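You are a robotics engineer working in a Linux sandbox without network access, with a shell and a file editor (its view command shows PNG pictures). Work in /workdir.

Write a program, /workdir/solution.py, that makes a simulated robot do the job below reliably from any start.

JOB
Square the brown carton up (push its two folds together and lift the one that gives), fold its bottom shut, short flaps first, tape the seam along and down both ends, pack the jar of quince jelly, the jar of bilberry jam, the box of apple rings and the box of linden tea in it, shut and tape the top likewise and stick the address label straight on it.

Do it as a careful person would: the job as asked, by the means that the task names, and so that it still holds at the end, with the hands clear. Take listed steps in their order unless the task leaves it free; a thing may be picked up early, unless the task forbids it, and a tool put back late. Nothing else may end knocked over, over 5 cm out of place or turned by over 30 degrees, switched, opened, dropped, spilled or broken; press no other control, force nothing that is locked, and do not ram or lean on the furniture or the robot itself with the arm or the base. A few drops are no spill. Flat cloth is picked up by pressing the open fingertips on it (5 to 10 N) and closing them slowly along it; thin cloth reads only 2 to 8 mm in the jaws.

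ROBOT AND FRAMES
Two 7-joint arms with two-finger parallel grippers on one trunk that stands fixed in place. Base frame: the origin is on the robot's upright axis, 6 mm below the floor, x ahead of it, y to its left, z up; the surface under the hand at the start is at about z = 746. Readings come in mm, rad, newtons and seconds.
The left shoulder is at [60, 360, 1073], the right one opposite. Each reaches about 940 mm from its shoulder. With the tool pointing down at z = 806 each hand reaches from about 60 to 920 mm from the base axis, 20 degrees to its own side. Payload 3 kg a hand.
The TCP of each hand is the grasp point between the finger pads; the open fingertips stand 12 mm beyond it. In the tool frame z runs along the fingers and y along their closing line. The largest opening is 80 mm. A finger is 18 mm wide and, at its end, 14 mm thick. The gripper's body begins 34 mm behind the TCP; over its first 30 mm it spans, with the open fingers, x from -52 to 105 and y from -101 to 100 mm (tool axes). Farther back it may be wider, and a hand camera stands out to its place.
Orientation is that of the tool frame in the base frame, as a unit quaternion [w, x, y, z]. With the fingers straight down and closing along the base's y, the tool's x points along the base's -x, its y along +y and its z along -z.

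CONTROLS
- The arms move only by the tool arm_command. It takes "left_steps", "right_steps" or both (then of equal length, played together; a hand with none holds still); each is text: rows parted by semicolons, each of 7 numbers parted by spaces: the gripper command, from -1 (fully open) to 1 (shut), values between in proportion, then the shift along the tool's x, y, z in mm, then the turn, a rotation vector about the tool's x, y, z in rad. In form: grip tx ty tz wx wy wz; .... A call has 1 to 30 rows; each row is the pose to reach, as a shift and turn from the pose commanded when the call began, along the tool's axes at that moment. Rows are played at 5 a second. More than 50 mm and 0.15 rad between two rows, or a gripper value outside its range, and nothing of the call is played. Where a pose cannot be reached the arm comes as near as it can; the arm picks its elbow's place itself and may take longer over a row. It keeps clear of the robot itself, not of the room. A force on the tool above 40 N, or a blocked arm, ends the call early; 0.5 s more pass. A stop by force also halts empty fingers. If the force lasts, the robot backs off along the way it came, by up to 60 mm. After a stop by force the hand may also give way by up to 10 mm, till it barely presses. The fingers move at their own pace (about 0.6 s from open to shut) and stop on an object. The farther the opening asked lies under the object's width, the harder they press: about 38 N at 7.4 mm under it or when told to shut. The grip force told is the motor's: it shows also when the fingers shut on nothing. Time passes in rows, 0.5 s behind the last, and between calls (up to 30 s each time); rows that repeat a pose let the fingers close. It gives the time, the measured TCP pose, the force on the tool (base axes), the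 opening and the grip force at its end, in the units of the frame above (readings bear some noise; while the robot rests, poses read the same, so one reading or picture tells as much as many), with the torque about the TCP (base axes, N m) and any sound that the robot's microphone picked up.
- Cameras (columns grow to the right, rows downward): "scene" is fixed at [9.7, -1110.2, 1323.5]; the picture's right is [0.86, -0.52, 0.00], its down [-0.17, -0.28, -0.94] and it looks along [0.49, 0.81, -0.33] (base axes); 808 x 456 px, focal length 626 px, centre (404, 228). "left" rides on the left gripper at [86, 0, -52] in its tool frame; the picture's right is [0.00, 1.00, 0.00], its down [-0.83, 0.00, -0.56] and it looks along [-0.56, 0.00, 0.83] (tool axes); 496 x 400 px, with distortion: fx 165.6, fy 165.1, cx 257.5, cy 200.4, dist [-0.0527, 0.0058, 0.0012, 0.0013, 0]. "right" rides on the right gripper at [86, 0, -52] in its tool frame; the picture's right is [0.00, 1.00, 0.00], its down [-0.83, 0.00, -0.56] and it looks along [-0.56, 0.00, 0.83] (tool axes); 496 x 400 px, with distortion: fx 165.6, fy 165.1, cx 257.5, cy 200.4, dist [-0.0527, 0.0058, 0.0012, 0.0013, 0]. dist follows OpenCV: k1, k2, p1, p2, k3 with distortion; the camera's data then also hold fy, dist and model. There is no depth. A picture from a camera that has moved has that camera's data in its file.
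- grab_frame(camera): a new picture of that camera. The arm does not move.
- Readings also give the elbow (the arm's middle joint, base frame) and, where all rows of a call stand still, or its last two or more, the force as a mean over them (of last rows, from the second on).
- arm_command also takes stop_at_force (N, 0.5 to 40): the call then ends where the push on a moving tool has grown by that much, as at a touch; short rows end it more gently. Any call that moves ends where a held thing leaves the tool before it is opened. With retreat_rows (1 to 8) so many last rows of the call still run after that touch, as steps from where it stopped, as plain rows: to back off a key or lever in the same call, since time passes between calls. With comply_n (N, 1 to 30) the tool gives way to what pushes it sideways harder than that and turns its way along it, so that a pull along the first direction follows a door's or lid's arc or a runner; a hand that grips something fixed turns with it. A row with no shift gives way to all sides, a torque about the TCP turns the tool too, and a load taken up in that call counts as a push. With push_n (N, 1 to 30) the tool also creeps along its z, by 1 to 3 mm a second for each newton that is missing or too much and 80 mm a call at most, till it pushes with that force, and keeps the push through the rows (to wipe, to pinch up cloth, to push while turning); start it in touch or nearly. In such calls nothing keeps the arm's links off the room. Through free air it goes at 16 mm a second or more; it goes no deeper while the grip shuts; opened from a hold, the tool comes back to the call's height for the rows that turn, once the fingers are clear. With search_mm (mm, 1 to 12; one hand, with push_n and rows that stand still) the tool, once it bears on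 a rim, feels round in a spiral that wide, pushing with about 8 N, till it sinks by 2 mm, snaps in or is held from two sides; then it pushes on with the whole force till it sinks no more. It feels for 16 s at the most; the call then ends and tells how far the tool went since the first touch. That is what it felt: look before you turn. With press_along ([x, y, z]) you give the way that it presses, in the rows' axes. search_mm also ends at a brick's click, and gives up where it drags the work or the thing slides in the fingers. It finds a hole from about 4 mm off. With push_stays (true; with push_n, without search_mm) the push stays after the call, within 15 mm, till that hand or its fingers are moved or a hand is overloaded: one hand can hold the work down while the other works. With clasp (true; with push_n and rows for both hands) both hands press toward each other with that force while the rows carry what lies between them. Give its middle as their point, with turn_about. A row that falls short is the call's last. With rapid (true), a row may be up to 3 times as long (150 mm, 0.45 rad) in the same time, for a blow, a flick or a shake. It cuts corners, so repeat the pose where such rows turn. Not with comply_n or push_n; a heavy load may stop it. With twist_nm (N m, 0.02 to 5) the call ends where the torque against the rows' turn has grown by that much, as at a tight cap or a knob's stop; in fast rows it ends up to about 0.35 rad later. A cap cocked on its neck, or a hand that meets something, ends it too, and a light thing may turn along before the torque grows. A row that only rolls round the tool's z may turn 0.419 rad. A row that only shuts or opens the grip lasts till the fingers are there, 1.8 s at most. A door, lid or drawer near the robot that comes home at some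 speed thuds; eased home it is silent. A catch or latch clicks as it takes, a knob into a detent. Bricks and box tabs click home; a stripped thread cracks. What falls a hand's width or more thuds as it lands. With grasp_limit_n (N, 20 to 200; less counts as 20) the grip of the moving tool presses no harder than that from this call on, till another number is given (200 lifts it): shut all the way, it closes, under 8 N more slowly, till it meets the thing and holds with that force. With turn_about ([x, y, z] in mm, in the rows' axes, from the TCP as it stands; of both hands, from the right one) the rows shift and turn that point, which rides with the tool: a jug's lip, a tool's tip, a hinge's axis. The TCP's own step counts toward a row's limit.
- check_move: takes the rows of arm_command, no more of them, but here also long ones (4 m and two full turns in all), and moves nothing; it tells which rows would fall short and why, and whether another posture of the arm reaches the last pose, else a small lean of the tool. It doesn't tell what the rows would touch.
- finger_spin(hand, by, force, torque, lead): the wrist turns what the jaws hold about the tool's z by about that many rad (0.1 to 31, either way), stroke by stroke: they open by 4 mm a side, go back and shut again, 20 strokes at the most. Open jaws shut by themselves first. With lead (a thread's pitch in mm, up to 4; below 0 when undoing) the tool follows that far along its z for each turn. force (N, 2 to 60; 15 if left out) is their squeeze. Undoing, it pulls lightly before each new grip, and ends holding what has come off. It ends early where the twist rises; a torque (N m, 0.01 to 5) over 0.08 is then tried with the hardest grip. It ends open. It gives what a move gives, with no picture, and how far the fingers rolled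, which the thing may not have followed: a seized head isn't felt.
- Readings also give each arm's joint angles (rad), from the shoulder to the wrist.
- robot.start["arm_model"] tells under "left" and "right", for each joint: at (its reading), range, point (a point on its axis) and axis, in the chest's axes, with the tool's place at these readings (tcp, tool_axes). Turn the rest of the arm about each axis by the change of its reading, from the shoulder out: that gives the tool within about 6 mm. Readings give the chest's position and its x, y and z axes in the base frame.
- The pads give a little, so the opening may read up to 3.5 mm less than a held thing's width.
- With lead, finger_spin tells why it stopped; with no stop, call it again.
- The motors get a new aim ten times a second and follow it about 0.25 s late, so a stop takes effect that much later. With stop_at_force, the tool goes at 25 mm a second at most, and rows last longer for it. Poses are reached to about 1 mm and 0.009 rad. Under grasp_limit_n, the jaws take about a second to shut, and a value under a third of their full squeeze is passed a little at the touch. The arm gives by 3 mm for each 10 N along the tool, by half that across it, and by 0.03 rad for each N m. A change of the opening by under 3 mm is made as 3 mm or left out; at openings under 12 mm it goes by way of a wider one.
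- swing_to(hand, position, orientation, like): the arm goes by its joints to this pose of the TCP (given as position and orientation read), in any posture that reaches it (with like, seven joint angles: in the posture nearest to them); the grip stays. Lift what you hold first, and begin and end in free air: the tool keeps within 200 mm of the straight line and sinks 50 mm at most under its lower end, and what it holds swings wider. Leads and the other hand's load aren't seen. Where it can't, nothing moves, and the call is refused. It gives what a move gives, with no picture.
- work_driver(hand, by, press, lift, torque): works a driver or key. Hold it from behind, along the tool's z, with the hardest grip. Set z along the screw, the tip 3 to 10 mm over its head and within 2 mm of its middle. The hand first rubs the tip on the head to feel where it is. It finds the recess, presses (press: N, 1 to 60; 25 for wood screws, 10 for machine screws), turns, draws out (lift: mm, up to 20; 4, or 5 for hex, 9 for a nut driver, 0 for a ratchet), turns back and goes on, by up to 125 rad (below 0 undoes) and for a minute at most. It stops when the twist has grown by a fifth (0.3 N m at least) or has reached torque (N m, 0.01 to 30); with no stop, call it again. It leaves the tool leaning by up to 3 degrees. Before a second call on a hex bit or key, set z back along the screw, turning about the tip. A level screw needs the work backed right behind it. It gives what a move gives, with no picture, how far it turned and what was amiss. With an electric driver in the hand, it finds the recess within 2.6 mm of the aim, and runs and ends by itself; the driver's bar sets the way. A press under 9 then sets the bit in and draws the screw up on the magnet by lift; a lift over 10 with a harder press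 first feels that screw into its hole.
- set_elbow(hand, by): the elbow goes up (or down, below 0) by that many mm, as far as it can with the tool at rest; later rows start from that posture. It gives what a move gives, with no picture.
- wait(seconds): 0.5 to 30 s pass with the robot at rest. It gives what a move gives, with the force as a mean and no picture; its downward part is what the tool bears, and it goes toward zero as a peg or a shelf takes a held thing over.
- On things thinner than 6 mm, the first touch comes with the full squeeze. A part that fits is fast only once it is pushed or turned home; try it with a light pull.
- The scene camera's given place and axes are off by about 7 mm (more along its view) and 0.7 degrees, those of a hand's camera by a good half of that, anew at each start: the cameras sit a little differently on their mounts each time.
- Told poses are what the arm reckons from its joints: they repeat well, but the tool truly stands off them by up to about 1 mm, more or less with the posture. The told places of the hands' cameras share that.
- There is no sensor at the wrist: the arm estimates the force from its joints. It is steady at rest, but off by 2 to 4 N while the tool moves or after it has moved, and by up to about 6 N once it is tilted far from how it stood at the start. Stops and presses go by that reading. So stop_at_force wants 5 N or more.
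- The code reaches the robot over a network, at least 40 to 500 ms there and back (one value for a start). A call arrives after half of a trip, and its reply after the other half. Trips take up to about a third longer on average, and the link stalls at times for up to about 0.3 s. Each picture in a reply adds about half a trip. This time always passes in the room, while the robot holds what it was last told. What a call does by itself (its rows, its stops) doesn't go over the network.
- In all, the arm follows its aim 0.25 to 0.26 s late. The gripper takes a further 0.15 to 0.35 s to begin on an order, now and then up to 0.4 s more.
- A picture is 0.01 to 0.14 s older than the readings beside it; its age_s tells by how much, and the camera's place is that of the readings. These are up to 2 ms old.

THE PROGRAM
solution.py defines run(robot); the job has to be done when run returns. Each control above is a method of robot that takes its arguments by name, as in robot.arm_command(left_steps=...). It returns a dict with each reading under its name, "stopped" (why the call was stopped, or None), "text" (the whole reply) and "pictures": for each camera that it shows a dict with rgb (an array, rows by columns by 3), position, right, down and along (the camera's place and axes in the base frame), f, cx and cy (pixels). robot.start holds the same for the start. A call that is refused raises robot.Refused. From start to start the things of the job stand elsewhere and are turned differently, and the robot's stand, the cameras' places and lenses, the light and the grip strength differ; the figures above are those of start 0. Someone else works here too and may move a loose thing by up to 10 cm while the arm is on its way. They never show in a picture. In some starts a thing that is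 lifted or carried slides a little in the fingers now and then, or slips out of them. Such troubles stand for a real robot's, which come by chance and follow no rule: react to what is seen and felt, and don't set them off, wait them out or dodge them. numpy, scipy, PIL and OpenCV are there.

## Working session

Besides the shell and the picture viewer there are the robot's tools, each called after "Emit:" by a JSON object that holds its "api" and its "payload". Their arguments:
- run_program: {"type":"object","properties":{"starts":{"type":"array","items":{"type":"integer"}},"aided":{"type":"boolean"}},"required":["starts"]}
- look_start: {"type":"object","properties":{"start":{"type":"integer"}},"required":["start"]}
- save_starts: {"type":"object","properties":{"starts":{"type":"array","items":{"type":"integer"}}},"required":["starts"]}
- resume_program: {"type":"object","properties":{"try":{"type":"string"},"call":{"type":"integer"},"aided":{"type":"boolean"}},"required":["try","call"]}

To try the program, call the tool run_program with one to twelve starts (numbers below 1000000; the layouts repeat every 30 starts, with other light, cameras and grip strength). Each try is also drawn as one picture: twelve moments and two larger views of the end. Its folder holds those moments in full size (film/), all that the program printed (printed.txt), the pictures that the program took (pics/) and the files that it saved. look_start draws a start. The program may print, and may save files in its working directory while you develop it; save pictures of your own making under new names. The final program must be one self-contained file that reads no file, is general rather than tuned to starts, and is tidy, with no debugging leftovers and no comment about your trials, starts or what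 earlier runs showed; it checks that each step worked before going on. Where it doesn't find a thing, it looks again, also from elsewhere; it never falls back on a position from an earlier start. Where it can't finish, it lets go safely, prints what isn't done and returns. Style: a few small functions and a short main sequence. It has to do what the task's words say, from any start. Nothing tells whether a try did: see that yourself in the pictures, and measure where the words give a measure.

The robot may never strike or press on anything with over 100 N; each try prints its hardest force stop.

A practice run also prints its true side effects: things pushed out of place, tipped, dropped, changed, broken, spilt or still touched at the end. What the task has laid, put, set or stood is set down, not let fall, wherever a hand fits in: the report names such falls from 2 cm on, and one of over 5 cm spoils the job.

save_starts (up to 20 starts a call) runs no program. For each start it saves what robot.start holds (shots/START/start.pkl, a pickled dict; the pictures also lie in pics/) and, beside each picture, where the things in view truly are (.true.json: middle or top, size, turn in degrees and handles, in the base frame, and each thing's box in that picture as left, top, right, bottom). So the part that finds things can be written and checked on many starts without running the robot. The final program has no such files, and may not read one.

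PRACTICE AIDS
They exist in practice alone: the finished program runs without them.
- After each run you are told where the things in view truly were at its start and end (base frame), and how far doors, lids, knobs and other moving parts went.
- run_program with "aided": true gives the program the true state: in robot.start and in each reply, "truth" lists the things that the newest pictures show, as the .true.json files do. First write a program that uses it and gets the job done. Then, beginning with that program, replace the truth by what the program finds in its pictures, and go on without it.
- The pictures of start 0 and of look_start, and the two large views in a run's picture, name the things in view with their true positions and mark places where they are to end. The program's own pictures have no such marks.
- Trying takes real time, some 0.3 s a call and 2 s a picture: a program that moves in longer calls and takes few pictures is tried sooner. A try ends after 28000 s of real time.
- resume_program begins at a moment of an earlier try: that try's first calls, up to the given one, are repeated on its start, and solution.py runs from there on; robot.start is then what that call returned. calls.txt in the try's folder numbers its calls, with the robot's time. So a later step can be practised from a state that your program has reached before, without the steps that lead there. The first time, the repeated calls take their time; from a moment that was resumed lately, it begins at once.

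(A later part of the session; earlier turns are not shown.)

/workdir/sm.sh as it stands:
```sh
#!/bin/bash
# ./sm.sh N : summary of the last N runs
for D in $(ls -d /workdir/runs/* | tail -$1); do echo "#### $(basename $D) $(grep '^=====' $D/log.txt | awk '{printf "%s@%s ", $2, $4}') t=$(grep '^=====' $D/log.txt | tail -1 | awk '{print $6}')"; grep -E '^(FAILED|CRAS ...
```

Emit:
{"api": "run_program", "payload": {"starts": [2,56,53,14,15,16,17,20,21,25], "aided": true}}

```text
start 2: the program ran to its end; ended at 1476 s after 675 calls; force stops 0; side effects: none; picture: runs/074_start2/film.png
truly, at the start (base frame, mm): brown carton middle [469.0, -71.0, 752.0], turned 2.0 degrees; jar of quince jelly middle [386.0, 203.0, 781.0], turned -160.0 degrees; brown carton inside top [470.0, -115.0, 838.0], turned 2.0 degrees; jar of bilberry jam middle [660.0, -278.0, 781.0], turned -91.0 degrees; box of apple rings middle [373.0, -291.0, 770.0], turned -16.0 degrees; box of linden tea middle [572.0, 311.0, 768.0], turned -48.0 degrees; address label middle [675.0, 151.0, 825.0], turned -67.0 degrees; label feeder middle [698.0, 161.0, 787.0], turned -67.0 degrees; brown carton front bottom flap middle [472.0, -165.0, 752.0], turned to 0.0 degrees (shut 90.0, open 0.0); brown carton left bottom flap middle [437.0, -162.0, 758.0], turned to 0.0 degrees (shut 90.0, open 0.0); brown carton back bottom flap middle [642.0, -159.0, 761.0], turned to 0.0 degrees (shut 90.0, open 0.0); brown carton back top flap middle [636.0, 28.0, 761.0], turned to 0.0 degrees (shut 90.0, open 0.0); brown carton left wall middle [434.0, -72.0, 758.0], turned to 2.0 degrees (shut 90.0, open 0.0); brown carton right bottom flap middle [677.0, -154.0, 755.0], turned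 to -0.0 degrees (shut 90.0, open 0.0); brown carton back wall middle [639.0, -65.0, 761.0], turned to 178.0 degrees (shut 90.0, open 0.0); brown carton front top flap middle [466.0, 23.0, 752.0], turned to 0.0 degrees (shut 90.0, open 0.0)
truly, at the end (base frame, mm): brown carton middle [482.0, 86.0, 802.0], turned 0.0 degrees; address label middle [486.0, 41.0, 855.0], turned -94.0 degrees; brown carton back top flap middle [487.0, -45.0, 853.0], turned to 89.9 degrees (shut 90.0, open 0.0); brown carton front top flap middle [482.0, 42.0, 853.0], turned to 90.0 degrees (shut 90.0, open 0.0); brown carton back wall middle [487.0, -88.0, 802.0], turned to 92.3 degrees (shut 90.0, open 0.0); brown carton left top flap middle [406.0, 1.0, 849.0], turned to 89.7 degrees (shut 90.0, open 0.0); brown carton right top flap middle [563.0, -3.0, 849.0], turned to 89.7 degrees (shut 90.0, open 0.0); label feeder middle [698.0, 161.0, 787.0], turned -67.0 degrees; blue tape gun middle [625.0, -491.0, 779.0], turned -2.0 degrees; brown carton back bottom flap middle [487.0, -45.0, 752.0], turned to 90.0 degrees (shut 90.0, open 0.0); brown carton left wall middle [363.0, -1.0, 802.0], turned to 87.7 degrees (shut 90.0, open 0.0); brown carton right wall middle [606.0, -2.0, 802.0], turned to 87.7 degrees (shut 90.0, open 0.0)
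truly, parts that move: brown carton front bottom flap turns from 90 (shut) to 0 (open) degrees: 0 at the start, -2.1 to 90.3 on the way, 90 at the end; brown carton left bottom flap turns from 90 (shut) to 0 (open) degrees: 0 at the start, 0 to 90 on the way, 89.7 at the end; brown carton back bottom flap turns from 90 (shut) to 0 (open) degrees: 0 at the start, -1.5 to 90.3 on the way, 90 at the end; brown carton back top flap turns from 90 (shut) to 0 (open) degrees: 0 at the start, -0.5 to 90.3 on the way, 89.9 at the end; brown carton left wall turns from 90 (shut) to 0 (open) degrees: 2 at the start, 2 to 94.6 on the way, 87.7 at the end; brown carton right bottom flap turns from 90 (shut) to 0 (open) degrees: -0 at the start, -0.1 to 92.2 on the way, 89.7 at the end; brown carton back wall turns from 90 (shut) to 0 (open) degrees: 178 at the start, 85.4 to 178 on the way, 92.3 at the end; brown carton front top flap turns from 90 (shut) to 0 (open) degrees: 0 at the start, -0.3 to 90.3 on the way, 90 at the end

start 56: the program ran to its end; ended at 1268 s after 583 calls; force stops 0; side effects: none; picture: runs/074_start56/film.png
truly, at the start (base frame, mm): brown carton middle [434.0, 13.0, 742.0], turned -88.0 degrees; jar of quince jelly middle [273.0, 203.0, 772.0], turned -103.0 degrees; brown carton inside top [390.0, 11.0, 829.0], turned -88.0 degrees; jar of bilberry jam middle [502.0, -353.0, 772.0], turned -4.0 degrees; box of apple rings middle [337.0, -351.0, 761.0], turned -92.0 degrees; box of linden tea middle [331.0, 304.0, 759.0], turned 148.0 degrees; address label middle [561.0, 247.0, 816.0], turned -88.0 degrees; label feeder middle [587.0, 248.0, 778.0], turned -88.0 degrees; brown carton right top flap middle [531.0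, -189.0, 745.0], turned to -0.0 degrees (shut 90.0, open 0.0); brown carton back top flap middle [534.0, -154.0, 752.0], turned to 0.0 degrees (shut 90.0, open 0.0); brown carton left top flap middle [523.0, 51.0, 749.0], turned to 0.0 degrees (shut 90.0, open 0.0); blue tape gun middle [485.0, -484.0, 770.0], turned 7.0 degrees; brown carton right wall middle [441.0, -192.0, 745.0], turned to 2.0 degrees (shut 90.0, open 0.0); brown carton back wall middle [440.0, -157.0, 752.0], turned to 178.0 degrees (shut 90.0, open 0.0); brown carton left wall middle [433.0, 48.0, 749.0], turned to 2.0 degrees (shut 90.0, open 0.0); brown carton front top flap middle [528.0, 16.0, 742.0], turned to 0.0 degrees (shut 90.0, open 0.0)
truly, at the end (base frame, mm): brown carton middle [439.0, 28.0, 793.0], turned 0.0 degrees; address label middle [444.0, -15.0, 846.0], turned -92.0 degrees; brown carton back top flap middle [446.0, -102.0, 844.0], turned to 90.1 degrees (shut 90.0, open 0.0); brown carton back wall middle [446.0, -145.0, 793.0], turned to 92.3 degrees (shut 90.0, open 0.0); label feeder middle [587.0, 248.0, 778.0], turned -88.0 degrees; brown carton right top flap middle [521.0, -60.0, 840.0], turned to 89.9 degrees (shut 90.0, open 0.0); brown carton left top flap middle [364.0, -58.0, 840.0], turned to 89.9 degrees (shut 90.0, open 0.0); blue tape gun middle [493.0, -476.0, 770.0], turned 9.0 degrees; brown carton front top flap middle [439.0, -15.0, 844.0], turned to 90.1 degrees (shut 90.0, open 0.0); brown carton right wall middle [564.0, -58.0, 793.0], turned to 87.7 degrees (shut 90.0, open 0.0); brown carton left wall middle [321.0, -60.0, 793.0], turned to 87.7 degrees (shut 90.0, open 0.0)
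truly, parts that move: brown carton right top flap turns from 90 (shut) to 0 (open) degrees: -0 at the start, -0 to 91.9 on the way, 89.9 at the end; brown carton back top flap turns from 90 (shut) to 0 (open) degrees: 0 at the start, -0.6 to 90.3 on the way, 90.1 at the end; brown carton left top flap turns from 90 (shut) to 0 (open) degrees: 0 at the start, 0 to 90.7 on the way, 89.9 at the end; brown carton right wall turns from 90 (shut) to 0 (open) degrees: 2 at the start, 2 to 94.9 on the way, 87.7 at the end; brown carton back wall turns from 90 (shut) to 0 (open) degrees: 178 at the start, 85.1 to 178 on the way, 92.3 at the end; brown carton left wall turns from 90 (shut) to 0 (open) degrees: 2 at the start, 2 to 94.9 on the way, 87.7 at the end; brown carton front top flap turns from 90 (shut) to 0 (open) degrees: 0 at the start, -1.1 to 90.3 on the way, 90.1 at the end; brown carton right bottom flap turns from 90 (shut) to 0 (open) degrees: -0 at the start, -0 to 91.6 on the way, 89.7 at the end

start 53: the program ran to its end; ended at 1204 s after 582 calls; force stops 0; side effects: none; picture: runs/074_start53/film.png
truly, at the start (base frame, mm): brown carton middle [456.0, 71.0, 746.0], turned -94.0 degrees; jar of quince jelly middle [318.0, 396.0, 775.0], turned -107.0 degrees; brown carton inside top [411.0, 74.0, 832.0], turned -94.0 degrees; jar of bilberry jam middle [553.0, -253.0, 775.0], turned -117.0 degrees; box of apple rings middle [336.0, -294.0, 764.0], turned -106.0 degrees; box of linden tea middle [699.0, 109.0, 762.0], turned -63.0 degrees; address label middle [517.0, 383.0, 819.0], turned -105.0 degrees; leaflet middle [763.0, -163.0, 877.0], turned -92.0 degrees; label feeder middle [542.0, 377.0, 781.0], turned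 -105.0 degrees; brown carton left wall middle [458.0, 107.0, 753.0], turned to 2.0 degrees (shut 90.0, open 0.0); brown carton back top flap middle [538.0, -104.0, 755.0], turned to 0.0 degrees (shut 90.0, open 0.0); brown carton left bottom flap middle [368.0, 112.0, 753.0], turned to 0.0 degrees (shut 90.0, open 0.0); brown carton left top flap middle [548.0, 101.0, 753.0], turned to 0.0 degrees (shut 90.0, open 0.0); brown carton right top flap middle [532.0, -139.0, 749.0], turned to -0.0 degrees (shut 90.0, open 0.0); brown carton front bottom flap middle [362.0, 77.0, 746.0], turned to 0.0 degrees (shut 90.0, open 0.0); brown carton front top flap middle [549.0, 66.0, 746.0], turned to 0.0 degrees (shut 90.0, open 0.0)
truly, at the end (base frame, mm): brown carton middle [499.0, 18.0, 796.0], turned 0.0 degrees; address label middle [504.0, -26.0, 849.0], turned -93.0 degrees; brown carton back top flap middle [506.0, -113.0, 847.0], turned to 90.0 degrees (shut 90.0, open 0.0); brown carton back wall middle [507.0, -156.0, 796.0], turned to 92.3 degrees (shut 90.0, open 0.0); label feeder middle [542.0, 377.0, 781.0], turned -105.0 degrees; brown carton left top flap middle [424.0, -68.0, 843.0], turned to 89.7 degrees (shut 90.0, open 0.0); blue tape gun middle [484.0, -414.0, 773.0], turned -1.0 degrees; brown carton right top flap middle [581.0, -70.0, 843.0], turned to 89.7 degrees (shut 90.0, open 0.0); brown carton front top flap middle [499.0, -25.0, 847.0], turned to 90.0 degrees (shut 90.0, open 0.0); brown carton left wall middle [381.0, -70.0, 796.0], turned to 87.7 degrees (shut 90.0, open 0.0); brown carton back bottom flap middle [506.0, -113.0, 746.0], turned to 90.0 degrees (shut 90.0, open 0.0); brown carton right wall middle [625.0, -68.0, 796.0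], turned to 87.7 degrees (shut 90.0, open 0.0); leaflet middle [763.0, -163.0, 877.0], turned -92.0 degrees
truly, parts that move: brown carton left wall turns from 90 (shut) to 0 (open) degrees: 2 at the start, 2 to 94.7 on the way, 87.7 at the end; brown carton back top flap turns from 90 (shut) to 0 (open) degrees: 0 at the start, -1.2 to 90.3 on the way, 90 at the end; brown carton left bottom flap turns from 90 (shut) to 0 (open) degrees: 0 at the start, 0 to 90 on the way, 89.7 at the end; brown carton left top flap turns from 90 (shut) to 0 (open) degrees: 0 at the start, 0 to 90.1 on the way, 89.7 at the end; brown carton right top flap turns from 90 (shut) to 0 (open) degrees: -0 at the start, -0 to 92 on the way, 89.7 at the end; brown carton front bottom flap turns from 90 (shut) to 0 (open) degrees: 0 at the start, -2.1 to 90.3 on the way, 90 at the end; brown carton front top flap turns from 90 (shut) to 0 (open) degrees: 0 at the start, -0.1 to 90.3 on the way, 90 at the end; brown carton back wall turns from 90 (shut) to 0 (open) degrees: 178 at the start, 85.3 to 178 on the way, 92.3 at the end

start 14: the program ran to its end; ended at 1437 s after 594 calls; force stops 0; side effects: none; picture: runs/074_start14/film.png
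truly, at the start (base frame, mm): brown carton middle [433.0, 77.0, 747.0], turned -91.0 degrees; jar of quince jelly middle [694.0, 51.0, 776.0], turned -164.0 degrees; brown carton inside top [389.0, 78.0, 834.0], turned -91.0 degrees; jar of bilberry jam middle [546.0, -272.0, 776.0], turned 86.0 degrees; box of apple rings middle [349.0, -289.0, 765.0], turned 153.0 degrees; box of linden tea middle [582.0, 356.0, 763.0], turned 70.0 degrees; address label middle [747.0, 255.0, 821.0], turned -60.0 degrees; brown carton right top flap middle [519.0, -130.0, 750.0], turned to -0.0 degrees (shut 90.0, open 0.0); brown carton back top flap middle [523.0, -95.0, 757.0], turned to 0.0 degrees (shut 90.0, open 0.0); brown carton right wall middle [429.0, -128.0, 750.0], turned to 2.0 degrees (shut 90.0, open 0.0); brown carton back wall middle [430.0, -93.0, 757.0], turned to 178.0 degrees (shut 90.0, open 0.0); label feeder middle [770.0, 268.0, 783.0], turned -60.0 degrees; brown carton left top flap middle [524.0, 110.0, 754.0], turned to 0.0 degrees (shut 90.0, open 0.0); brown carton right bottom flap middle [339.0, -126.0, 750.0], turned to -0.0 degrees (shut 90.0, open 0.0); brown carton back bottom flap middle [336.0, -90.0, 757.0], turned to 0.0 degrees (shut 90.0, open 0.0); brown carton front top flap middle [527.0, 75.0, 747.0], turned to 0.0 degrees (shut 90.0, open 0.0)
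truly, at the end (base frame, mm): brown carton middle [509.0, 90.0, 798.0], turned -1.0 degrees; address label middle [512.0, 45.0, 851.0], turned -96.0 degrees; brown carton front top flap middle [509.0, 46.0, 849.0], turned to 90.0 degrees (shut 90.0, open 0.0); brown carton back top flap middle [514.0, -41.0, 849.0], turned to 89.9 degrees (shut 90.0, open 0.0); brown carton back wall middle [513.0, -84.0, 798.0], turned to 92.3 degrees (shut 90.0, open 0.0); blue tape gun middle [517.0, -452.0, 774.0], turned -12.0 degrees; brown carton left top flap middle [432.0, 6.0, 845.0], turned to 89.7 degrees (shut 90.0, open 0.0); brown carton right top flap middle [590.0, 0.0, 845.0], turned to 89.7 degrees (shut 90.0, open 0.0); brown carton left wall middle [389.0, 5.0, 798.0], turned to 87.7 degrees (shut 90.0, open 0.0); brown carton back bottom flap middle [514.0, -41.0, 747.0], turned to 90.0 degrees (shut 90.0, open 0.0); label feeder middle [769.0, 268.0, 783.0], turned -60.0 degrees; brown carton right wall middle [633.0, 0.0, 798.0], turned to 87.7 degrees (shut 90.0, open 0.0)
truly, parts that move: brown carton right top flap turns from 90 (shut) to 0 (open) degrees: -0 at the start, -0 to 92.1 on the way, 89.7 at the end; brown carton back top flap turns from 90 (shut) to 0 (open) degrees: 0 at the start, -0.2 to 90.3 on the way, 89.9 at the end; brown carton right wall turns from 90 (shut) to 0 (open) degrees: 2 at the start, 2 to 94.7 on the way, 87.7 at the end; brown carton back wall turns from 90 (shut) to 0 (open) degrees: 178 at the start, 85.3 to 178 on the way, 92.3 at the end; brown carton left top flap turns from 90 (shut) to 0 (open) degrees: 0 at the start, 0 to 91.4 on the way, 89.7 at the end; brown carton right bottom flap turns from 90 (shut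) to 0 (open) degrees: -0 at the start, -0 to 91.5 on the way, 89.7 at the end; brown carton back bottom flap turns from 90 (shut) to 0 (open) degrees: 0 at the start, -1.5 to 90.3 on the way, 90 at the end; brown carton front top flap turns from 90 (shut) to 0 (open) degrees: 0 at the start, 0 to 90.3 on the way, 90 at the end

start 15: the program ran to its end; ended at 764 s after 324 calls; force stops 0; side effects: none; picture: runs/074_start15/film.png
truly, at the start (base frame, mm): brown carton middle [612.0, 16.0, 743.0], turned -91.0 degrees; jar of quince jelly middle [807.0, 4.0, 772.0], turned 26.0 degrees; brown carton inside top [567.0, 17.0, 829.0], turned -91.0 degrees; jar of bilberry jam middle [778.0, -317.0, 772.0], turned 4.0 degrees; box of apple rings middle [537.0, -330.0, 761.0], turned 19.0 degrees; box of linden tea middle [574.0, 313.0, 759.0], turned 155.0 degrees; address label middle [746.0, 316.0, 816.0], turned -105.0 degrees; brown carton back bottom flap middle [515.0, -152.0, 752.0], turned to 0.0 degrees (shut 90.0, open 0.0); brown carton right bottom flap middle [518.0, -187.0, 746.0], turned to -0.0 degrees (shut 90.0, open 0.0); label feeder middle [771.0, 309.0, 778.0], turned -105.0 degrees; brown carton back wall middle [608.0, -154.0, 752.0], turned to 178.0 degrees (shut 90.0, open 0.0); brown carton right wall middle [608.0, -189.0, 746.0], turned to 2.0 degrees (shut 90.0, open 0.0); brown carton right top flap middle [698.0, -191.0, 746.0], turned to -0.0 degrees (shut 90.0, open 0.0); brown carton back top flap middle [702.0, -156.0, 752.0], turned to 0.0 degrees (shut 90.0, open 0.0); brown carton front bottom flap middle [518.0, 18.0, 743.0], turned to 0.0 degrees (shut 90.0, open 0.0); brown carton left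 wall middle [613.0, 51.0, 750.0], turned to 2.0 degrees (shut 90.0, open 0.0)
truly, at the end (base frame, mm): brown carton middle [569.0, -9.0, 877.0], turned 4.0 degrees; jar of quince jelly middle [807.0, 4.0, 772.0], turned 26.0 degrees; brown carton inside top [562.0, 78.0, 922.0], turned 4.0 degrees; jar of bilberry jam middle [778.0, -317.0, 772.0], turned 4.0 degrees; box of apple rings middle [659.0, -598.0, 761.0], turned 21.0 degrees; box of linden tea middle [780.0, 462.0, 759.0], turned 5.0 degrees; address label middle [746.0, 316.0, 816.0], turned -105.0 degrees; brown carton back bottom flap middle [565.0, 131.0, 954.0], turned to 52.3 degrees (shut 90.0, open 0.0); brown carton back wall middle [562.0, 165.0, 877.0], turned to 92.2 degrees (shut 90.0, open 0.0); brown carton left bottom flap middle [487.0, 71.0, 925.0], turned to 88.9 degrees (shut 90.0, open 0.0); brown carton left wall middle [444.0, 69.0, 877.0], turned to 87.8 degrees (shut 90.0, open 0.0); brown carton front bottom flap middle [566.0, 25.0, 954.0], turned to 52.4 degrees (shut 90.0, open 0.0); brown carton right bottom flap middle [644.0, 85.0, 925.0], turned to 88.9 degrees (shut 90.0, open 0.0); brown carton back top flap middle [562.0, 165.0, 784.0], turned to 0.1 degrees (shut 90.0, open 0.0); brown carton left top flap middle [444.0, 69.0, 787.0], turned to 0.0 degrees (shut 90.0, open 0.0); brown carton front top flap middle [569.0, -9.0, 784.0], turned to 0.2 degrees (shut 90.0, open 0.0)
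truly, parts that move: brown carton back bottom flap turns from 90 (shut) to 0 (open) degrees: 0 at the start, -1.5 to 90.3 on the way, 52.3 at the end; brown carton right bottom flap turns from 90 (shut) to 0 (open) degrees: -0 at the start, -0 to 93.3 on the way, 88.9 at the end; brown carton back wall turns from 90 (shut) to 0 (open) degrees: 178 at the start, 84.8 to 178 on the way, 92.2 at the end; brown carton right wall turns from 90 (shut) to 0 (open) degrees: 2 at the start, 2 to 95.2 on the way, 87.8 at the end; brown carton right top flap turns from 90 (shut) to 0 (open) degrees: -0 at the start, -0 to -0 on the way, -0 at the end; brown carton back top flap turns from 90 (shut) to 0 (open) degrees: 0 at the start, 0 to 0.6 on the way, 0.1 at the end; brown carton front bottom flap turns from 90 (shut) to 0 (open) degrees: 0 at the start, -2.1 to 90.3 on the way, 52.4 at the end; brown carton left wall turns from 90 (shut) to 0 (open) degrees: 2 at the start, 2 to 95.2 on the way, 87.8 at the end
FAILED tape_bottom

start 16: the program ran to its end; ended at 662 s after 344 calls; force stops 0; side effects: none; picture: runs/074_start16/film.png
truly, at the start (base frame, mm): jar of quince jelly middle [649.0, 253.0, 772.0], turned 54.0 degrees; brown carton inside top [568.0, 1.0, 829.0], turned -69.0 degrees; jar of bilberry jam middle [835.0, -336.0, 772.0], turned -18.0 degrees; box of apple rings middle [695.0, -337.0, 761.0], turned -63.0 degrees; box of linden tea middle [543.0, 240.0, 759.0], turned 170.0 degrees; address label middle [785.0, 201.0, 816.0], turned -107.0 degrees; brown carton back bottom flap middle [582.0, -175.0, 752.0], turned to 0.0 degrees (shut 90.0, open 0.0); brown carton right bottom flap middle [598.0, -207.0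, 745.0], turned to -0.0 degrees (shut 90.0, open 0.0); brown carton right wall middle [682.0, -175.0, 745.0], turned to 2.0 degrees (shut 90.0, open 0.0); brown carton back wall middle [670.0, -142.0, 752.0], turned to 178.0 degrees (shut 90.0, open 0.0); brown carton right top flap middle [766.0, -143.0, 745.0], turned to -0.0 degrees (shut 90.0, open 0.0); brown carton back top flap middle [758.0, -109.0, 752.0], turned to 0.0 degrees (shut 90.0, open 0.0); brown carton left wall middle [597.0, 50.0, 749.0], turned to 2.0 degrees (shut 90.0, open 0.0); brown carton left bottom flap middle [513.0, 18.0, 749.0], turned to 0.0 degrees (shut 90.0, open 0.0); brown carton front bottom flap middle [522.0, -16.0, 742.0], turned to 0.0 degrees (shut 90.0, open 0.0); brown carton left top flap middle [681.0, 81.0, 749.0], turned to 0.0 degrees (shut 90.0, open 0.0)
truly, at the end (base frame, mm): brown carton middle [608.0, -72.0, 877.0], turned -2.0 degrees; jar of quince jelly middle [761.0, 359.0, 772.0], turned 54.0 degrees; jar of bilberry jam middle [736.0, -628.0, 772.0], turned -12.0 degrees; box of apple rings middle [615.0, -645.0, 761.0], turned -82.0 degrees; box of linden tea middle [760.0, 480.0, 759.0], turned 171.0 degrees; address label middle [785.0, 201.0, 816.0], turned -107.0 degrees; brown carton back bottom flap middle [619.0, 67.0, 954.0], turned to 51.9 degrees (shut 90.0, open 0.0); brown carton front bottom flap middle [610.0, -38.0, 954.0], turned to 52.0 degrees (shut 90.0, open 0.0); brown carton back wall middle [620.0, 101.0, 877.0], turned to 92.1 degrees (shut 90.0, open 0.0); brown carton left bottom flap middle [536.0, 15.0, 925.0], turned to 88.8 degrees (shut 90.0, open 0.0); brown carton left wall middle [493.0, 19.0, 877.0], turned to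 87.9 degrees (shut 90.0, open 0.0); brown carton right bottom flap middle [693.0, 13.0, 925.0], turned to 88.8 degrees (shut 90.0, open 0.0); brown carton back top flap middle [620.0, 101.0, 783.0], turned to 0.2 degrees (shut 90.0, open 0.0); brown carton front top flap middle [608.0, -72.0, 783.0], turned to 0.1 degrees (shut 90.0, open 0.0); brown carton left top flap middle [493.0, 19.0, 787.0], turned to -0.0 degrees (shut 90.0, open 0.0)
truly, parts that move: brown carton back bottom flap turns from 90 (shut) to 0 (open) degrees: 0 at the start, -1.5 to 90.3 on the way, 51.9 at the end; brown carton right bottom flap turns from 90 (shut) to 0 (open) degrees: -0 at the start, -0 to 93.3 on the way, 88.8 at the end; brown carton right wall turns from 90 (shut) to 0 (open) degrees: 2 at the start, 2 to 95 on the way, 87.9 at the end; brown carton back wall turns from 90 (shut) to 0 (open) degrees: 178 at the start, 85 to 178 on the way, 92.1 at the end; brown carton right top flap turns from 90 (shut) to 0 (open) degrees: -0 at the start, -0 to -0 on the way, 0 at the end; brown carton back top flap turns from 90 (shut) to 0 (open) degrees: 0 at the start, -0.1 to 0.7 on the way, 0.2 at the end; brown carton left wall turns from 90 (shut) to 0 (open) degrees: 2 at the start, 2 to 95 on the way, 87.9 at the end; brown carton left bottom flap turns from 90 (shut) to 0 (open) degrees: 0 at the start, 0 to 90 on the way, 88.8 at the end
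FAILED tape_bottom

start 17: the program ran to its end; ended at 1488 s after 595 calls; force stops 0; side effects: none; picture: runs/074_start17/film.png
truly, at the start (base frame, mm): jar of quince jelly middle [442.0, 380.0, 767.0], turned 6.0 degrees; brown carton inside top [428.0, 164.0, 824.0], turned -90.0 degrees; jar of bilberry jam middle [525.0, -184.0, 767.0], turned 118.0 degrees; box of apple rings middle [432.0, -187.0, 756.0], turned -88.0 degrees; box of linden tea middle [397.0, 471.0, 754.0], turned -126.0 degrees; address label middle [628.0, 380.0, 811.0], turned -58.0 degrees; brown carton back top flap middle [567.0, -5.0, 747.0], turned to 0.0 degrees (shut 90.0, open 0.0); brown carton right top flap middle [563.0, -40.0, 740.0], turned to -0.0 degrees (shut 90.0, open 0.0); brown carton back wall middle [473.0, -6.0, 747.0], turned to 178.0 degrees (shut 90.0, open 0.0); brown carton right wall middle [473.0, -41.0, 740.0], turned to 2.0 degrees (shut 90.0, open 0.0); brown carton front top flap middle [566.0, 165.0, 737.0], turned to 0.0 degrees (shut 90.0, open 0.0); brown carton left top flap middle [562.0, 200.0, 744.0], turned to 0.0 degrees (shut 90.0, open 0.0); brown carton back bottom flap middle [379.0, -6.0, 747.0], turned to 0.0 degrees (shut 90.0, open 0.0); leaflet middle [896.0, -10.0, 868.0], turned -89.0 degrees; label feeder middle [650.0, 394.0, 773.0], turned -58.0 degrees; brown carton right bottom flap middle [384.0, -42.0, 740.0], turned to -0.0 degrees (shut 90.0, open 0.0)
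truly, at the end (base frame, mm): brown carton middle [480.0, 97.0, 788.0], turned 0.0 degrees; address label middle [480.0, 52.0, 841.0], turned -90.0 degrees; brown carton front top flap middle [480.0, 54.0, 839.0], turned to 89.6 degrees (shut 90.0, open 0.0); blue tape gun middle [595.0, -354.0, 765.0], turned 20.0 degrees; brown carton back top flap middle [487.0, -33.0, 839.0], turned to 89.3 degrees (shut 90.0, open 0.0); brown carton back wall middle [487.0, -76.0, 788.0], turned to 92.3 degrees (shut 90.0, open 0.0); label feeder middle [650.0, 394.0, 773.0], turned -58.0 degrees; brown carton left top flap middle [405.0, 12.0, 835.0], turned to 89.7 degrees (shut 90.0, open 0.0); brown carton right top flap middle [562.0, 9.0, 835.0], turned to 89.7 degrees (shut 90.0, open 0.0); brown carton left wall middle [362.0, 10.0, 788.0], turned to 87.7 degrees (shut 90.0, open 0.0); brown carton right wall middle [605.0, 11.0, 788.0], turned to 87.7 degrees (shut 90.0, open 0.0); brown carton back bottom flap middle [487.0, -33.0, 737.0], turned to 90.0 degrees (shut 90.0, open 0.0)
truly, parts that move: brown carton back top flap turns from 90 (shut) to 0 (open) degrees: 0 at the start, -0.2 to 90.3 on the way, 89.3 at the end; brown carton right top flap turns from 90 (shut) to 0 (open) degrees: -0 at the start, -0 to 92.2 on the way, 89.7 at the end; brown carton back wall turns from 90 (shut) to 0 (open) degrees: 178 at the start, 85.2 to 178 on the way, 92.3 at the end; brown carton right wall turns from 90 (shut) to 0 (open) degrees: 2 at the start, 2 to 94.8 on the way, 87.7 at the end; brown carton front top flap turns from 90 (shut) to 0 (open) degrees: 0 at the start, 0 to 90.3 on the way, 89.6 at the end; brown carton left top flap turns from 90 (shut)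 to 0 (open) degrees: 0 at the start, 0 to 91.7 on the way, 89.7 at the end; brown carton back bottom flap turns from 90 (shut) to 0 (open) degrees: 0 at the start, -1.6 to 90.3 on the way, 90 at the end; brown carton right bottom flap turns from 90 (shut) to 0 (open) degrees: -0 at the start, -0 to 91.4 on the way, 89.7 at the end

start 20: the program ran to its end; ended at 1226 s after 610 calls; force stops 0; side effects: none; picture: runs/074_start20/film.png
truly, at the start (base frame, mm): brown carton middle [485.0, 90.0, 732.0], turned -89.0 degrees; jar of quince jelly middle [476.0, 443.0, 761.0], turned -51.0 degrees; brown carton inside top [441.0, 89.0, 819.0], turned -89.0 degrees; jar of bilberry jam middle [548.0, -238.0, 761.0], turned 100.0 degrees; box of apple rings middle [337.0, -258.0, 750.0], turned 111.0 degrees; box of linden tea middle [480.0, 304.0, 748.0], turned 47.0 degrees; address label middle [623.0, 318.0, 805.0], turned -82.0 degrees; brown carton back bottom flap middle [394.0, -82.0, 742.0], turned to 0.0 degrees (shut 90.0, open 0.0); brown carton back wall middle [488.0, -80.0, 742.0], turned to 178.0 degrees (shut 90.0, open 0.0); label feeder middle [648.0, 321.0, 768.0], turned -82.0 degrees; brown carton front bottom flap middle [391.0, 88.0, 732.0], turned to 0.0 degrees (shut 90.0, open 0.0); brown carton left bottom flap middle [395.0, 123.0, 739.0], turned to 0.0 degrees (shut 90.0, open 0.0); brown carton back top flap middle [582.0, -79.0, 742.0], turned to 0.0 degrees (shut 90.0, open 0.0); brown carton left wall middle [485.0, 125.0, 739.0], turned to 2.0 degrees (shut 90.0, open 0.0); brown carton front top flap middle [579.0, 91.0, 732.0], turned to 0.0 degrees (shut 90.0, open 0.0); brown carton left top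 flap middle [575.0, 126.0, 739.0], turned to 0.0 degrees (shut 90.0, open 0.0)
truly, at the end (base frame, mm): brown carton middle [476.0, 78.0, 783.0], turned 0.0 degrees; address label middle [482.0, 34.0, 835.0], turned -93.0 degrees; brown carton back top flap middle [483.0, -53.0, 833.0], turned to 89.9 degrees (shut 90.0, open 0.0); brown carton back wall middle [483.0, -96.0, 783.0], turned to 92.3 degrees (shut 90.0, open 0.0); brown carton front top flap middle [476.0, 35.0, 833.0], turned to 90.0 degrees (shut 90.0, open 0.0); blue tape gun middle [584.0, -397.0, 759.0], turned 21.0 degrees; label feeder middle [648.0, 321.0, 768.0], turned -82.0 degrees; brown carton left top flap middle [401.0, -8.0, 830.0], turned to 89.7 degrees (shut 90.0, open 0.0); brown carton right top flap middle [558.0, -10.0, 830.0], turned to 89.7 degrees (shut 90.0, open 0.0); brown carton left wall middle [358.0, -10.0, 783.0], turned to 87.7 degrees (shut 90.0, open 0.0); brown carton right wall middle [601.0, -9.0, 783.0], turned to 87.7 degrees (shut 90.0, open 0.0)
truly, parts that move: brown carton back bottom flap turns from 90 (shut) to 0 (open) degrees: 0 at the start, -1.5 to 90.3 on the way, 90 at the end; brown carton back wall turns from 90 (shut) to 0 (open) degrees: 178 at the start, 85.2 to 178 on the way, 92.3 at the end; brown carton front bottom flap turns from 90 (shut) to 0 (open) degrees: 0 at the start, -2 to 90.3 on the way, 90 at the end; brown carton left bottom flap turns from 90 (shut) to 0 (open) degrees: 0 at the start, 0 to 90 on the way, 89.7 at the end; brown carton back top flap turns from 90 (shut) to 0 (open) degrees: 0 at the start, -0.2 to 90.3 on the way, 89.9 at the end; brown carton left wall turns from 90 (shut) to 0 (open) degrees: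 2 at the start, 2 to 94.8 on the way, 87.7 at the end; brown carton front top flap turns from 90 (shut) to 0 (open) degrees: 0 at the start, -1.2 to 90.3 on the way, 90 at the end; brown carton left top flap turns from 90 (shut) to 0 (open) degrees: 0 at the start, 0 to 91.3 on the way, 89.7 at the end

start 21: the program ran to its end; ended at 607 s after 356 calls; force stops 0; side effects: parcel gun is still touched; picture: runs/074_start21/film.png
truly, at the start (base frame, mm): brown carton middle [518.0, 54.0, 735.0], turned -95.0 degrees; jar of quince jelly middle [436.0, 308.0, 764.0], turned 138.0 degrees; brown carton inside top [474.0, 58.0, 822.0], turned -95.0 degrees; jar of bilberry jam middle [519.0, -285.0, 764.0], turned -165.0 degrees; box of apple rings middle [379.0, -296.0, 753.0], turned -99.0 degrees; box of linden tea middle [500.0, 223.0, 751.0], turned -88.0 degrees; address label middle [672.0, 272.0, 808.0], turned -95.0 degrees; label feeder middle [698.0, 270.0, 771.0], turned -95.0 degrees; brown carton back wall middle [504.0, -116.0, 745.0], turned to 178.0 degrees (shut 90.0, open 0.0); brown carton right wall middle [501.0, -151.0, 738.0], turned to 2.0 degrees (shut 90.0, open 0.0); brown carton back bottom flap middle [411.0, -108.0, 745.0], turned to 0.0 degrees (shut 90.0, open 0.0); brown carton back top flap middle [598.0, -123.0, 745.0], turned to 0.0 degrees (shut 90.0, open 0.0); brown carton right top flap middle [591.0, -158.0, 738.0], turned to -0.0 degrees (shut 90.0, open 0.0); brown carton front bottom flap middle [425.0, 62.0, 735.0], turned to 0.0 degrees (shut 90.0, open 0.0); brown carton front top flap middle [612.0, 46.0, 735.0], turned to 0.0 degrees (shut 90.0, open 0.0); brown carton left wall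 middle [521.0, 89.0, 742.0], turned to 2.0 degrees (shut 90.0, open 0.0)
truly, at the end (base frame, mm): brown carton middle [511.0, 12.0, 870.0], turned 11.0 degrees; jar of quince jelly middle [639.0, 420.0, 764.0], turned 138.0 degrees; brown carton inside top [495.0, 97.0, 914.0], turned 11.0 degrees; jar of bilberry jam middle [661.0, -339.0, 764.0], turned -169.0 degrees; box of apple rings middle [740.0, -419.0, 753.0], turned -99.0 degrees; box of linden tea middle [759.0, 419.0, 751.0], turned -58.0 degrees; address label middle [672.0, 272.0, 808.0], turned -95.0 degrees; brown carton back bottom flap middle [493.0, 141.0, 920.0], turned to 90.0 degrees (shut 90.0, open 0.0); brown carton back wall middle [484.0, 183.0, 870.0], turned to 92.3 degrees (shut 90.0, open 0.0); brown carton right bottom flap middle [575.0, 114.0, 917.0], turned to 89.7 degrees (shut 90.0, open 0.0); brown carton left bottom flap middle [421.0, 81.0, 917.0], turned to 89.7 degrees (shut 90.0, open 0.0); brown carton front bottom flap middle [503.0, 54.0, 920.0], turned to 90.0 degrees (shut 90.0, open 0.0); brown carton left wall middle [378.0, 74.0, 870.0], turned to 87.7 degrees (shut 90.0, open 0.0); brown carton back top flap middle [485.0, 182.0, 776.0], turned to 2.2 degrees (shut 90.0, open 0.0); brown carton left top flap middle [378.0, 74.0, 780.0], turned to -0.0 degrees (shut 90.0, open 0.0); label feeder middle [698.0, 270.0, 771.0], turned -95.0 degrees
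truly, parts that move: brown carton back wall turns from 90 (shut) to 0 (open) degrees: 178 at the start, 84.8 to 178 on the way, 92.3 at the end; brown carton right wall turns from 90 (shut) to 0 (open) degrees: 2 at the start, 2 to 95.2 on the way, 87.7 at the end; brown carton back bottom flap turns from 90 (shut) to 0 (open) degrees: 0 at the start, -1.5 to 90.3 on the way, 90 at the end; brown carton back top flap turns from 90 (shut) to 0 (open) degrees: 0 at the start, 0 to 2.2 on the way, 2.2 at the end; brown carton right top flap turns from 90 (shut) to 0 (open) degrees: -0 at the start, -0 to -0 on the way, 0 at the end; brown carton front bottom flap turns from 90 (shut) to 0 (open) degrees: 0 at the start, -1.9 to 90.3 on the way, 90 at the end; brown carton front top flap turns from 90 (shut) to 0 (open) degrees: 0 at the start, 0 to 1.5 on the way, 0.1 at the end; brown carton left wall turns from 90 (shut) to 0 (open) degrees: 2 at the start, 2 to 95.2 on the way, 87.7 at the end
FAILED tape_bottom

start 25: the program ran to its end; ended at 1351 s after 632 calls; force stops 0; side effects: none; picture: runs/074_start25/film.png
truly, at the start (base frame, mm): brown carton middle [527.0, 49.0, 745.0], turned -95.0 degrees; jar of quince jelly middle [786.0, 161.0, 774.0], turned -5.0 degrees; brown carton inside top [482.0, 52.0, 832.0], turned -95.0 degrees; jar of bilberry jam middle [511.0, -288.0, 774.0], turned 126.0 degrees; box of apple rings middle [416.0, -310.0, 763.0], turned -5.0 degrees; box of linden tea middle [580.0, 251.0, 761.0], turned -169.0 degrees; address label middle [687.0, 307.0, 818.0], turned -117.0 degrees; label feeder middle [710.0, 295.0, 781.0], turned -117.0 degrees; brown carton left top flap middle [619.0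, 76.0, 752.0], turned to 0.0 degrees (shut 90.0, open 0.0); brown carton left wall middle [529.0, 84.0, 752.0], turned to 2.0 degrees (shut 90.0, open 0.0); brown carton right top flap middle [599.0, -163.0, 748.0], turned to -0.0 degrees (shut 90.0, open 0.0); brown carton right wall middle [510.0, -156.0, 748.0], turned to 2.0 degrees (shut 90.0, open 0.0); brown carton back top flap middle [606.0, -128.0, 755.0], turned to 0.0 degrees (shut 90.0, open 0.0); brown carton back wall middle [513.0, -121.0, 755.0], turned to 178.0 degrees (shut 90.0, open 0.0); brown carton front top flap middle [620.0, 41.0, 745.0], turned to 0.0 degrees (shut 90.0, open 0.0); brown carton left bottom flap middle [440.0, 91.0, 752.0], turned to 0.0 degrees (shut 90.0, open 0.0)
truly, at the end (base frame, mm): brown carton middle [518.0, 88.0, 796.0], turned 1.0 degrees; address label middle [519.0, 44.0, 848.0], turned -93.0 degrees; brown carton front top flap middle [519.0, 45.0, 846.0], turned to 89.8 degrees (shut 90.0, open 0.0); brown carton back top flap middle [526.0, -42.0, 847.0], turned to 89.6 degrees (shut 90.0, open 0.0); brown carton back wall middle [526.0, -85.0, 796.0], turned to 92.3 degrees (shut 90.0, open 0.0); blue tape gun middle [557.0, -470.0, 772.0], turned 8.0 degrees; brown carton left top flap middle [444.0, 2.0, 843.0], turned to 89.7 degrees (shut 90.0, open 0.0); label feeder middle [710.0, 295.0, 781.0], turned -117.0 degrees; brown carton left wall middle [400.0, 0.0, 796.0], turned to 87.7 degrees (shut 90.0, open 0.0); brown carton back bottom flap middle [526.0, -42.0, 745.0], turned to 90.0 degrees (shut 90.0, open 0.0); brown carton right wall middle [644.0, 3.0, 796.0], turned to 87.7 degrees (shut 90.0, open 0.0)
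truly, parts that move: brown carton left top flap turns from 90 (shut) to 0 (open) degrees: 0 at the start, 0 to 91.8 on the way, 89.7 at the end; brown carton left wall turns from 90 (shut) to 0 (open) degrees: 2 at the start, 2 to 94.8 on the way, 87.7 at the end; brown carton right top flap turns from 90 (shut) to 0 (open) degrees: -0 at the start, -0 to 92.7 on the way, 89.7 at the end; brown carton right wall turns from 90 (shut) to 0 (open) degrees: 2 at the start, 2 to 94.8 on the way, 87.7 at the end; brown carton back top flap turns from 90 (shut) to 0 (open) degrees: 0 at the start, -0.1 to 90.3 on the way, 89.6 at the end; brown carton back wall turns from 90 (shut) to 0 (open) degrees: 178 at the start, 85.2 to 178 on the way, 92.3 at the end; brown carton front top flap turns from 90 (shut) to 0 (open) degrees: 0 at the start, 0 to 90.3 on the way, 89.8 at the end; brown carton left bottom flap turns from 90 (shut) to 0 (open) degrees: 0 at the start, 0 to 90 on the way, 89.7 at the end
```

```bash
cd /workdir; T=5 W=150 ./sm.sh 10 | sed 's/survey@0 make_room@20 //'
```

```text
#### 074_start14 square_up@77 stand_up@115 fold_bottom@133 tape_bottom@171 turn_over@243 pack@282 fold_top@377 tape_top@429 stick_label@504 press_label@564 end@591  t=1434.7
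CHECK held label 0.625 (-2.1,1.0,3.2) ['(-2.8,5.0,0.0)(33, np.float64(-1.2168084312054361))']
CHECK label 0.7535211267605634 (0.8,3.1,-2.6)
CHECK label 0.7591240875912408 (-4.9,3.5,-3.0)
#### 074_start15 square_up@90 stand_up@128 fold_bottom@146 tape_bottom@184  t=442.9
RETRY tape_bottom a pose was out of reach
 [292] in_place tape gun False (.27,.28) (673.4,-474.2,16.9) true (675,-473,770,17,0)
[310] <lambda>>lay_tape>gun_grip:1209 R(786,89,1177) e(0,0,0) F(2,-1,-8) g22 ## right hand out of reach, approached as far as the arm can: row 21 (row
RETRY tape_bottom a pose was out of reach
FAILED tape_bottom gave up
#### 074_start16 square_up@96 stand_up@134 fold_bottom@152 tape_bottom@190  t=379.5
[298] let_go:501 R(761,-529,1112) e(0,0,0) F(-1,-1,3) g44 ## right hand out of reach, approached as far as the arm can: row 2 (row 2: joint 3, 5 at it
 [314] in_place tape gun False (.12,.49) (719.1,-534.2,14.8) true (728,-554,770,-8,0)
[330] <lambda>>lay_tape>gun_grip:1209 R(834,-8,1179) e(0,0,0) F(-2,2,-2) g22 ## right hand out of reach, approached as far as the arm can: row 20 (row
RETRY tape_bottom a pose was out of reach
FAILED tape_bottom gave up
#### 074_start17 square_up@77 stand_up@115 fold_bottom@133 tape_bottom@171 turn_over@244 pack@283 fold_top@378 tape_top@430 stick_label@505 press_label@565 end@592  t=1485.0
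[372] feel:488 R(450,14,802) e(0,0,0) F(2,0,-2) g43 ## stopped in row 4 (right hand): the force on the tool changed by as much as was asked; the comma
CHECK held label 0.5875 (-1.4,1.6,3.1) ['(-2.4,4.6,0.7)(33, np.float64(-1.7596069972090618))']
#### 074_start2 square_up@160 stand_up@198 fold_bottom@216 tape_bottom@254 turn_over@327 pack@366 fold_top@461 tape_top@513 stick_label@587 press_label@646 end@672  t=1474.5
[121] carry:977 R(372,-290,865) e(0,0,0) F(1,0,-0) g42 ## stopped in row 5 (right hand): the held thing left the tool; the commanded pose is now the m
CHECK fallen apple rings (0.95,0.78,0.65,0.28) (85,52,40) (370.1,-286.1,71.8) true ['(370,-287,770,-18,0)']
CHECK held label 0.625 (-1.0,0.6,2.5) ['(-1.5,3.6,-0.7)(34, np.float64(-2.9794410864635665))']
CHECK label 0.7552447552447552 (3.6,0.7,-4.5)
CHECK label 0.7571428571428571 (3.7,0.7,-4.3)
#### 074_start20 square_up@94 stand_up@132 fold_bottom@150 tape_bottom@188 turn_over@262 pack@301 fold_top@396 tape_top@448 stick_label@522 press_label@581 end@607  t=1225.5
 [27] in_place bilberry jam False (.00,.89) (548.9,-237.8,-179.7) true (451,-241,761,101,0)
CHECK held label 0.6375 (0.3,1.0,3.7) ['(-1.2,3.4,0.7)(33, np.float64(-1.6683817939123173))']
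CHECK label 0.6567164179104478 (2.8,0.5,-4.0)
CHECK label 0.664179104477612 (2.7,1.0,-3.5)
#### 074_start21 square_up@96 stand_up@135 fold_bottom@153 tape_bottom@191  t=350.9
 [320] in_place tape gun False (.00,.14) (510.9,-444.5,1.1) true None
 [325] in_place tape gun False (.00,.27) (510.9,-444.5,1.1) true None
 [346] in_place tape gun False (.00,.12) (510.9,-444.5,1.1) true None
RETRY tape_bottom the tape gun is not to be seen
FAILED tape_bottom gave up
#### 074_start25 square_up@83 stand_up@122 fold_bottom@140 tape_bottom@178 turn_over@251 pack@290 fold_top@385 tape_top@437 stick_label@543 press_label@603 end@629  t=1350.1
[496] travel:963 R(530,-490,808) e(0,0,0) F(-0,-1,1) g0 ## stopped in row 23 (right hand): the held thing left the tool; the commanded pose is now the
CHECK fallen tape gun (0.74) (306,125,51) (554.6,-469.9,12.6) true ['(556,-470,772,12,0)']
CHECK held label 0.6625 (-0.9,0.9,4.1) ['(-0.6,4.0,0.4)(33, np.float64(-1.783074786119073))']
CHECK label 0.7536231884057971 (1.6,1.5,-5.1)
CHECK label 0.753731343283582 (4.3,2.6,-4.3)
#### 074_start53 square_up@58 stand_up@95 fold_bottom@113 tape_bottom@151 turn_over@224 pack@263 fold_top@364 tape_top@416 stick_label@492 press_label@552 end@579  t=1203.3
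[288] stow:1312 L(528,-93,811) e(-0,0,28) F(-0,-0,-1) g63 ## the left forearm leant on something, up to 9 N
[288] stow:1312 L(528,-93,811) e(-0,0,0) F(-0,-0,-1) g63 ## the left forearm leant on something, up to 9 N
CHECK held label 0.6375 (-1.2,0.5,4.0) ['(-2.0,4.7,1.6)(33, np.float64(-2.599377310679415))']
CHECK label 0.7205882352941176 (6.4,-0.0,-3.4)
CHECK label 0.7142857142857143 (6.1,-0.2,-3.2)
#### 074_start56 square_up@58 stand_up@96 fold_bottom@114 tape_bottom@152 turn_over@226 pack@265 fold_top@360 tape_top@412 stick_label@491 press_label@553 end@580  t=1266.2
CHECK gun 0.3875 [ -1.7 -0. 30. 140.8 -51.5 31.9] [-1.6 0.7 29. ] 40.9
CHECK held label 0.6375 (-0.6,1.0,3.4) ['(-2.4,5.1,0.6)(33, np.float64(-1.616866516102732))']
CHECK label 0.7637795275590551 (2.7,2.1,-3.5)
```

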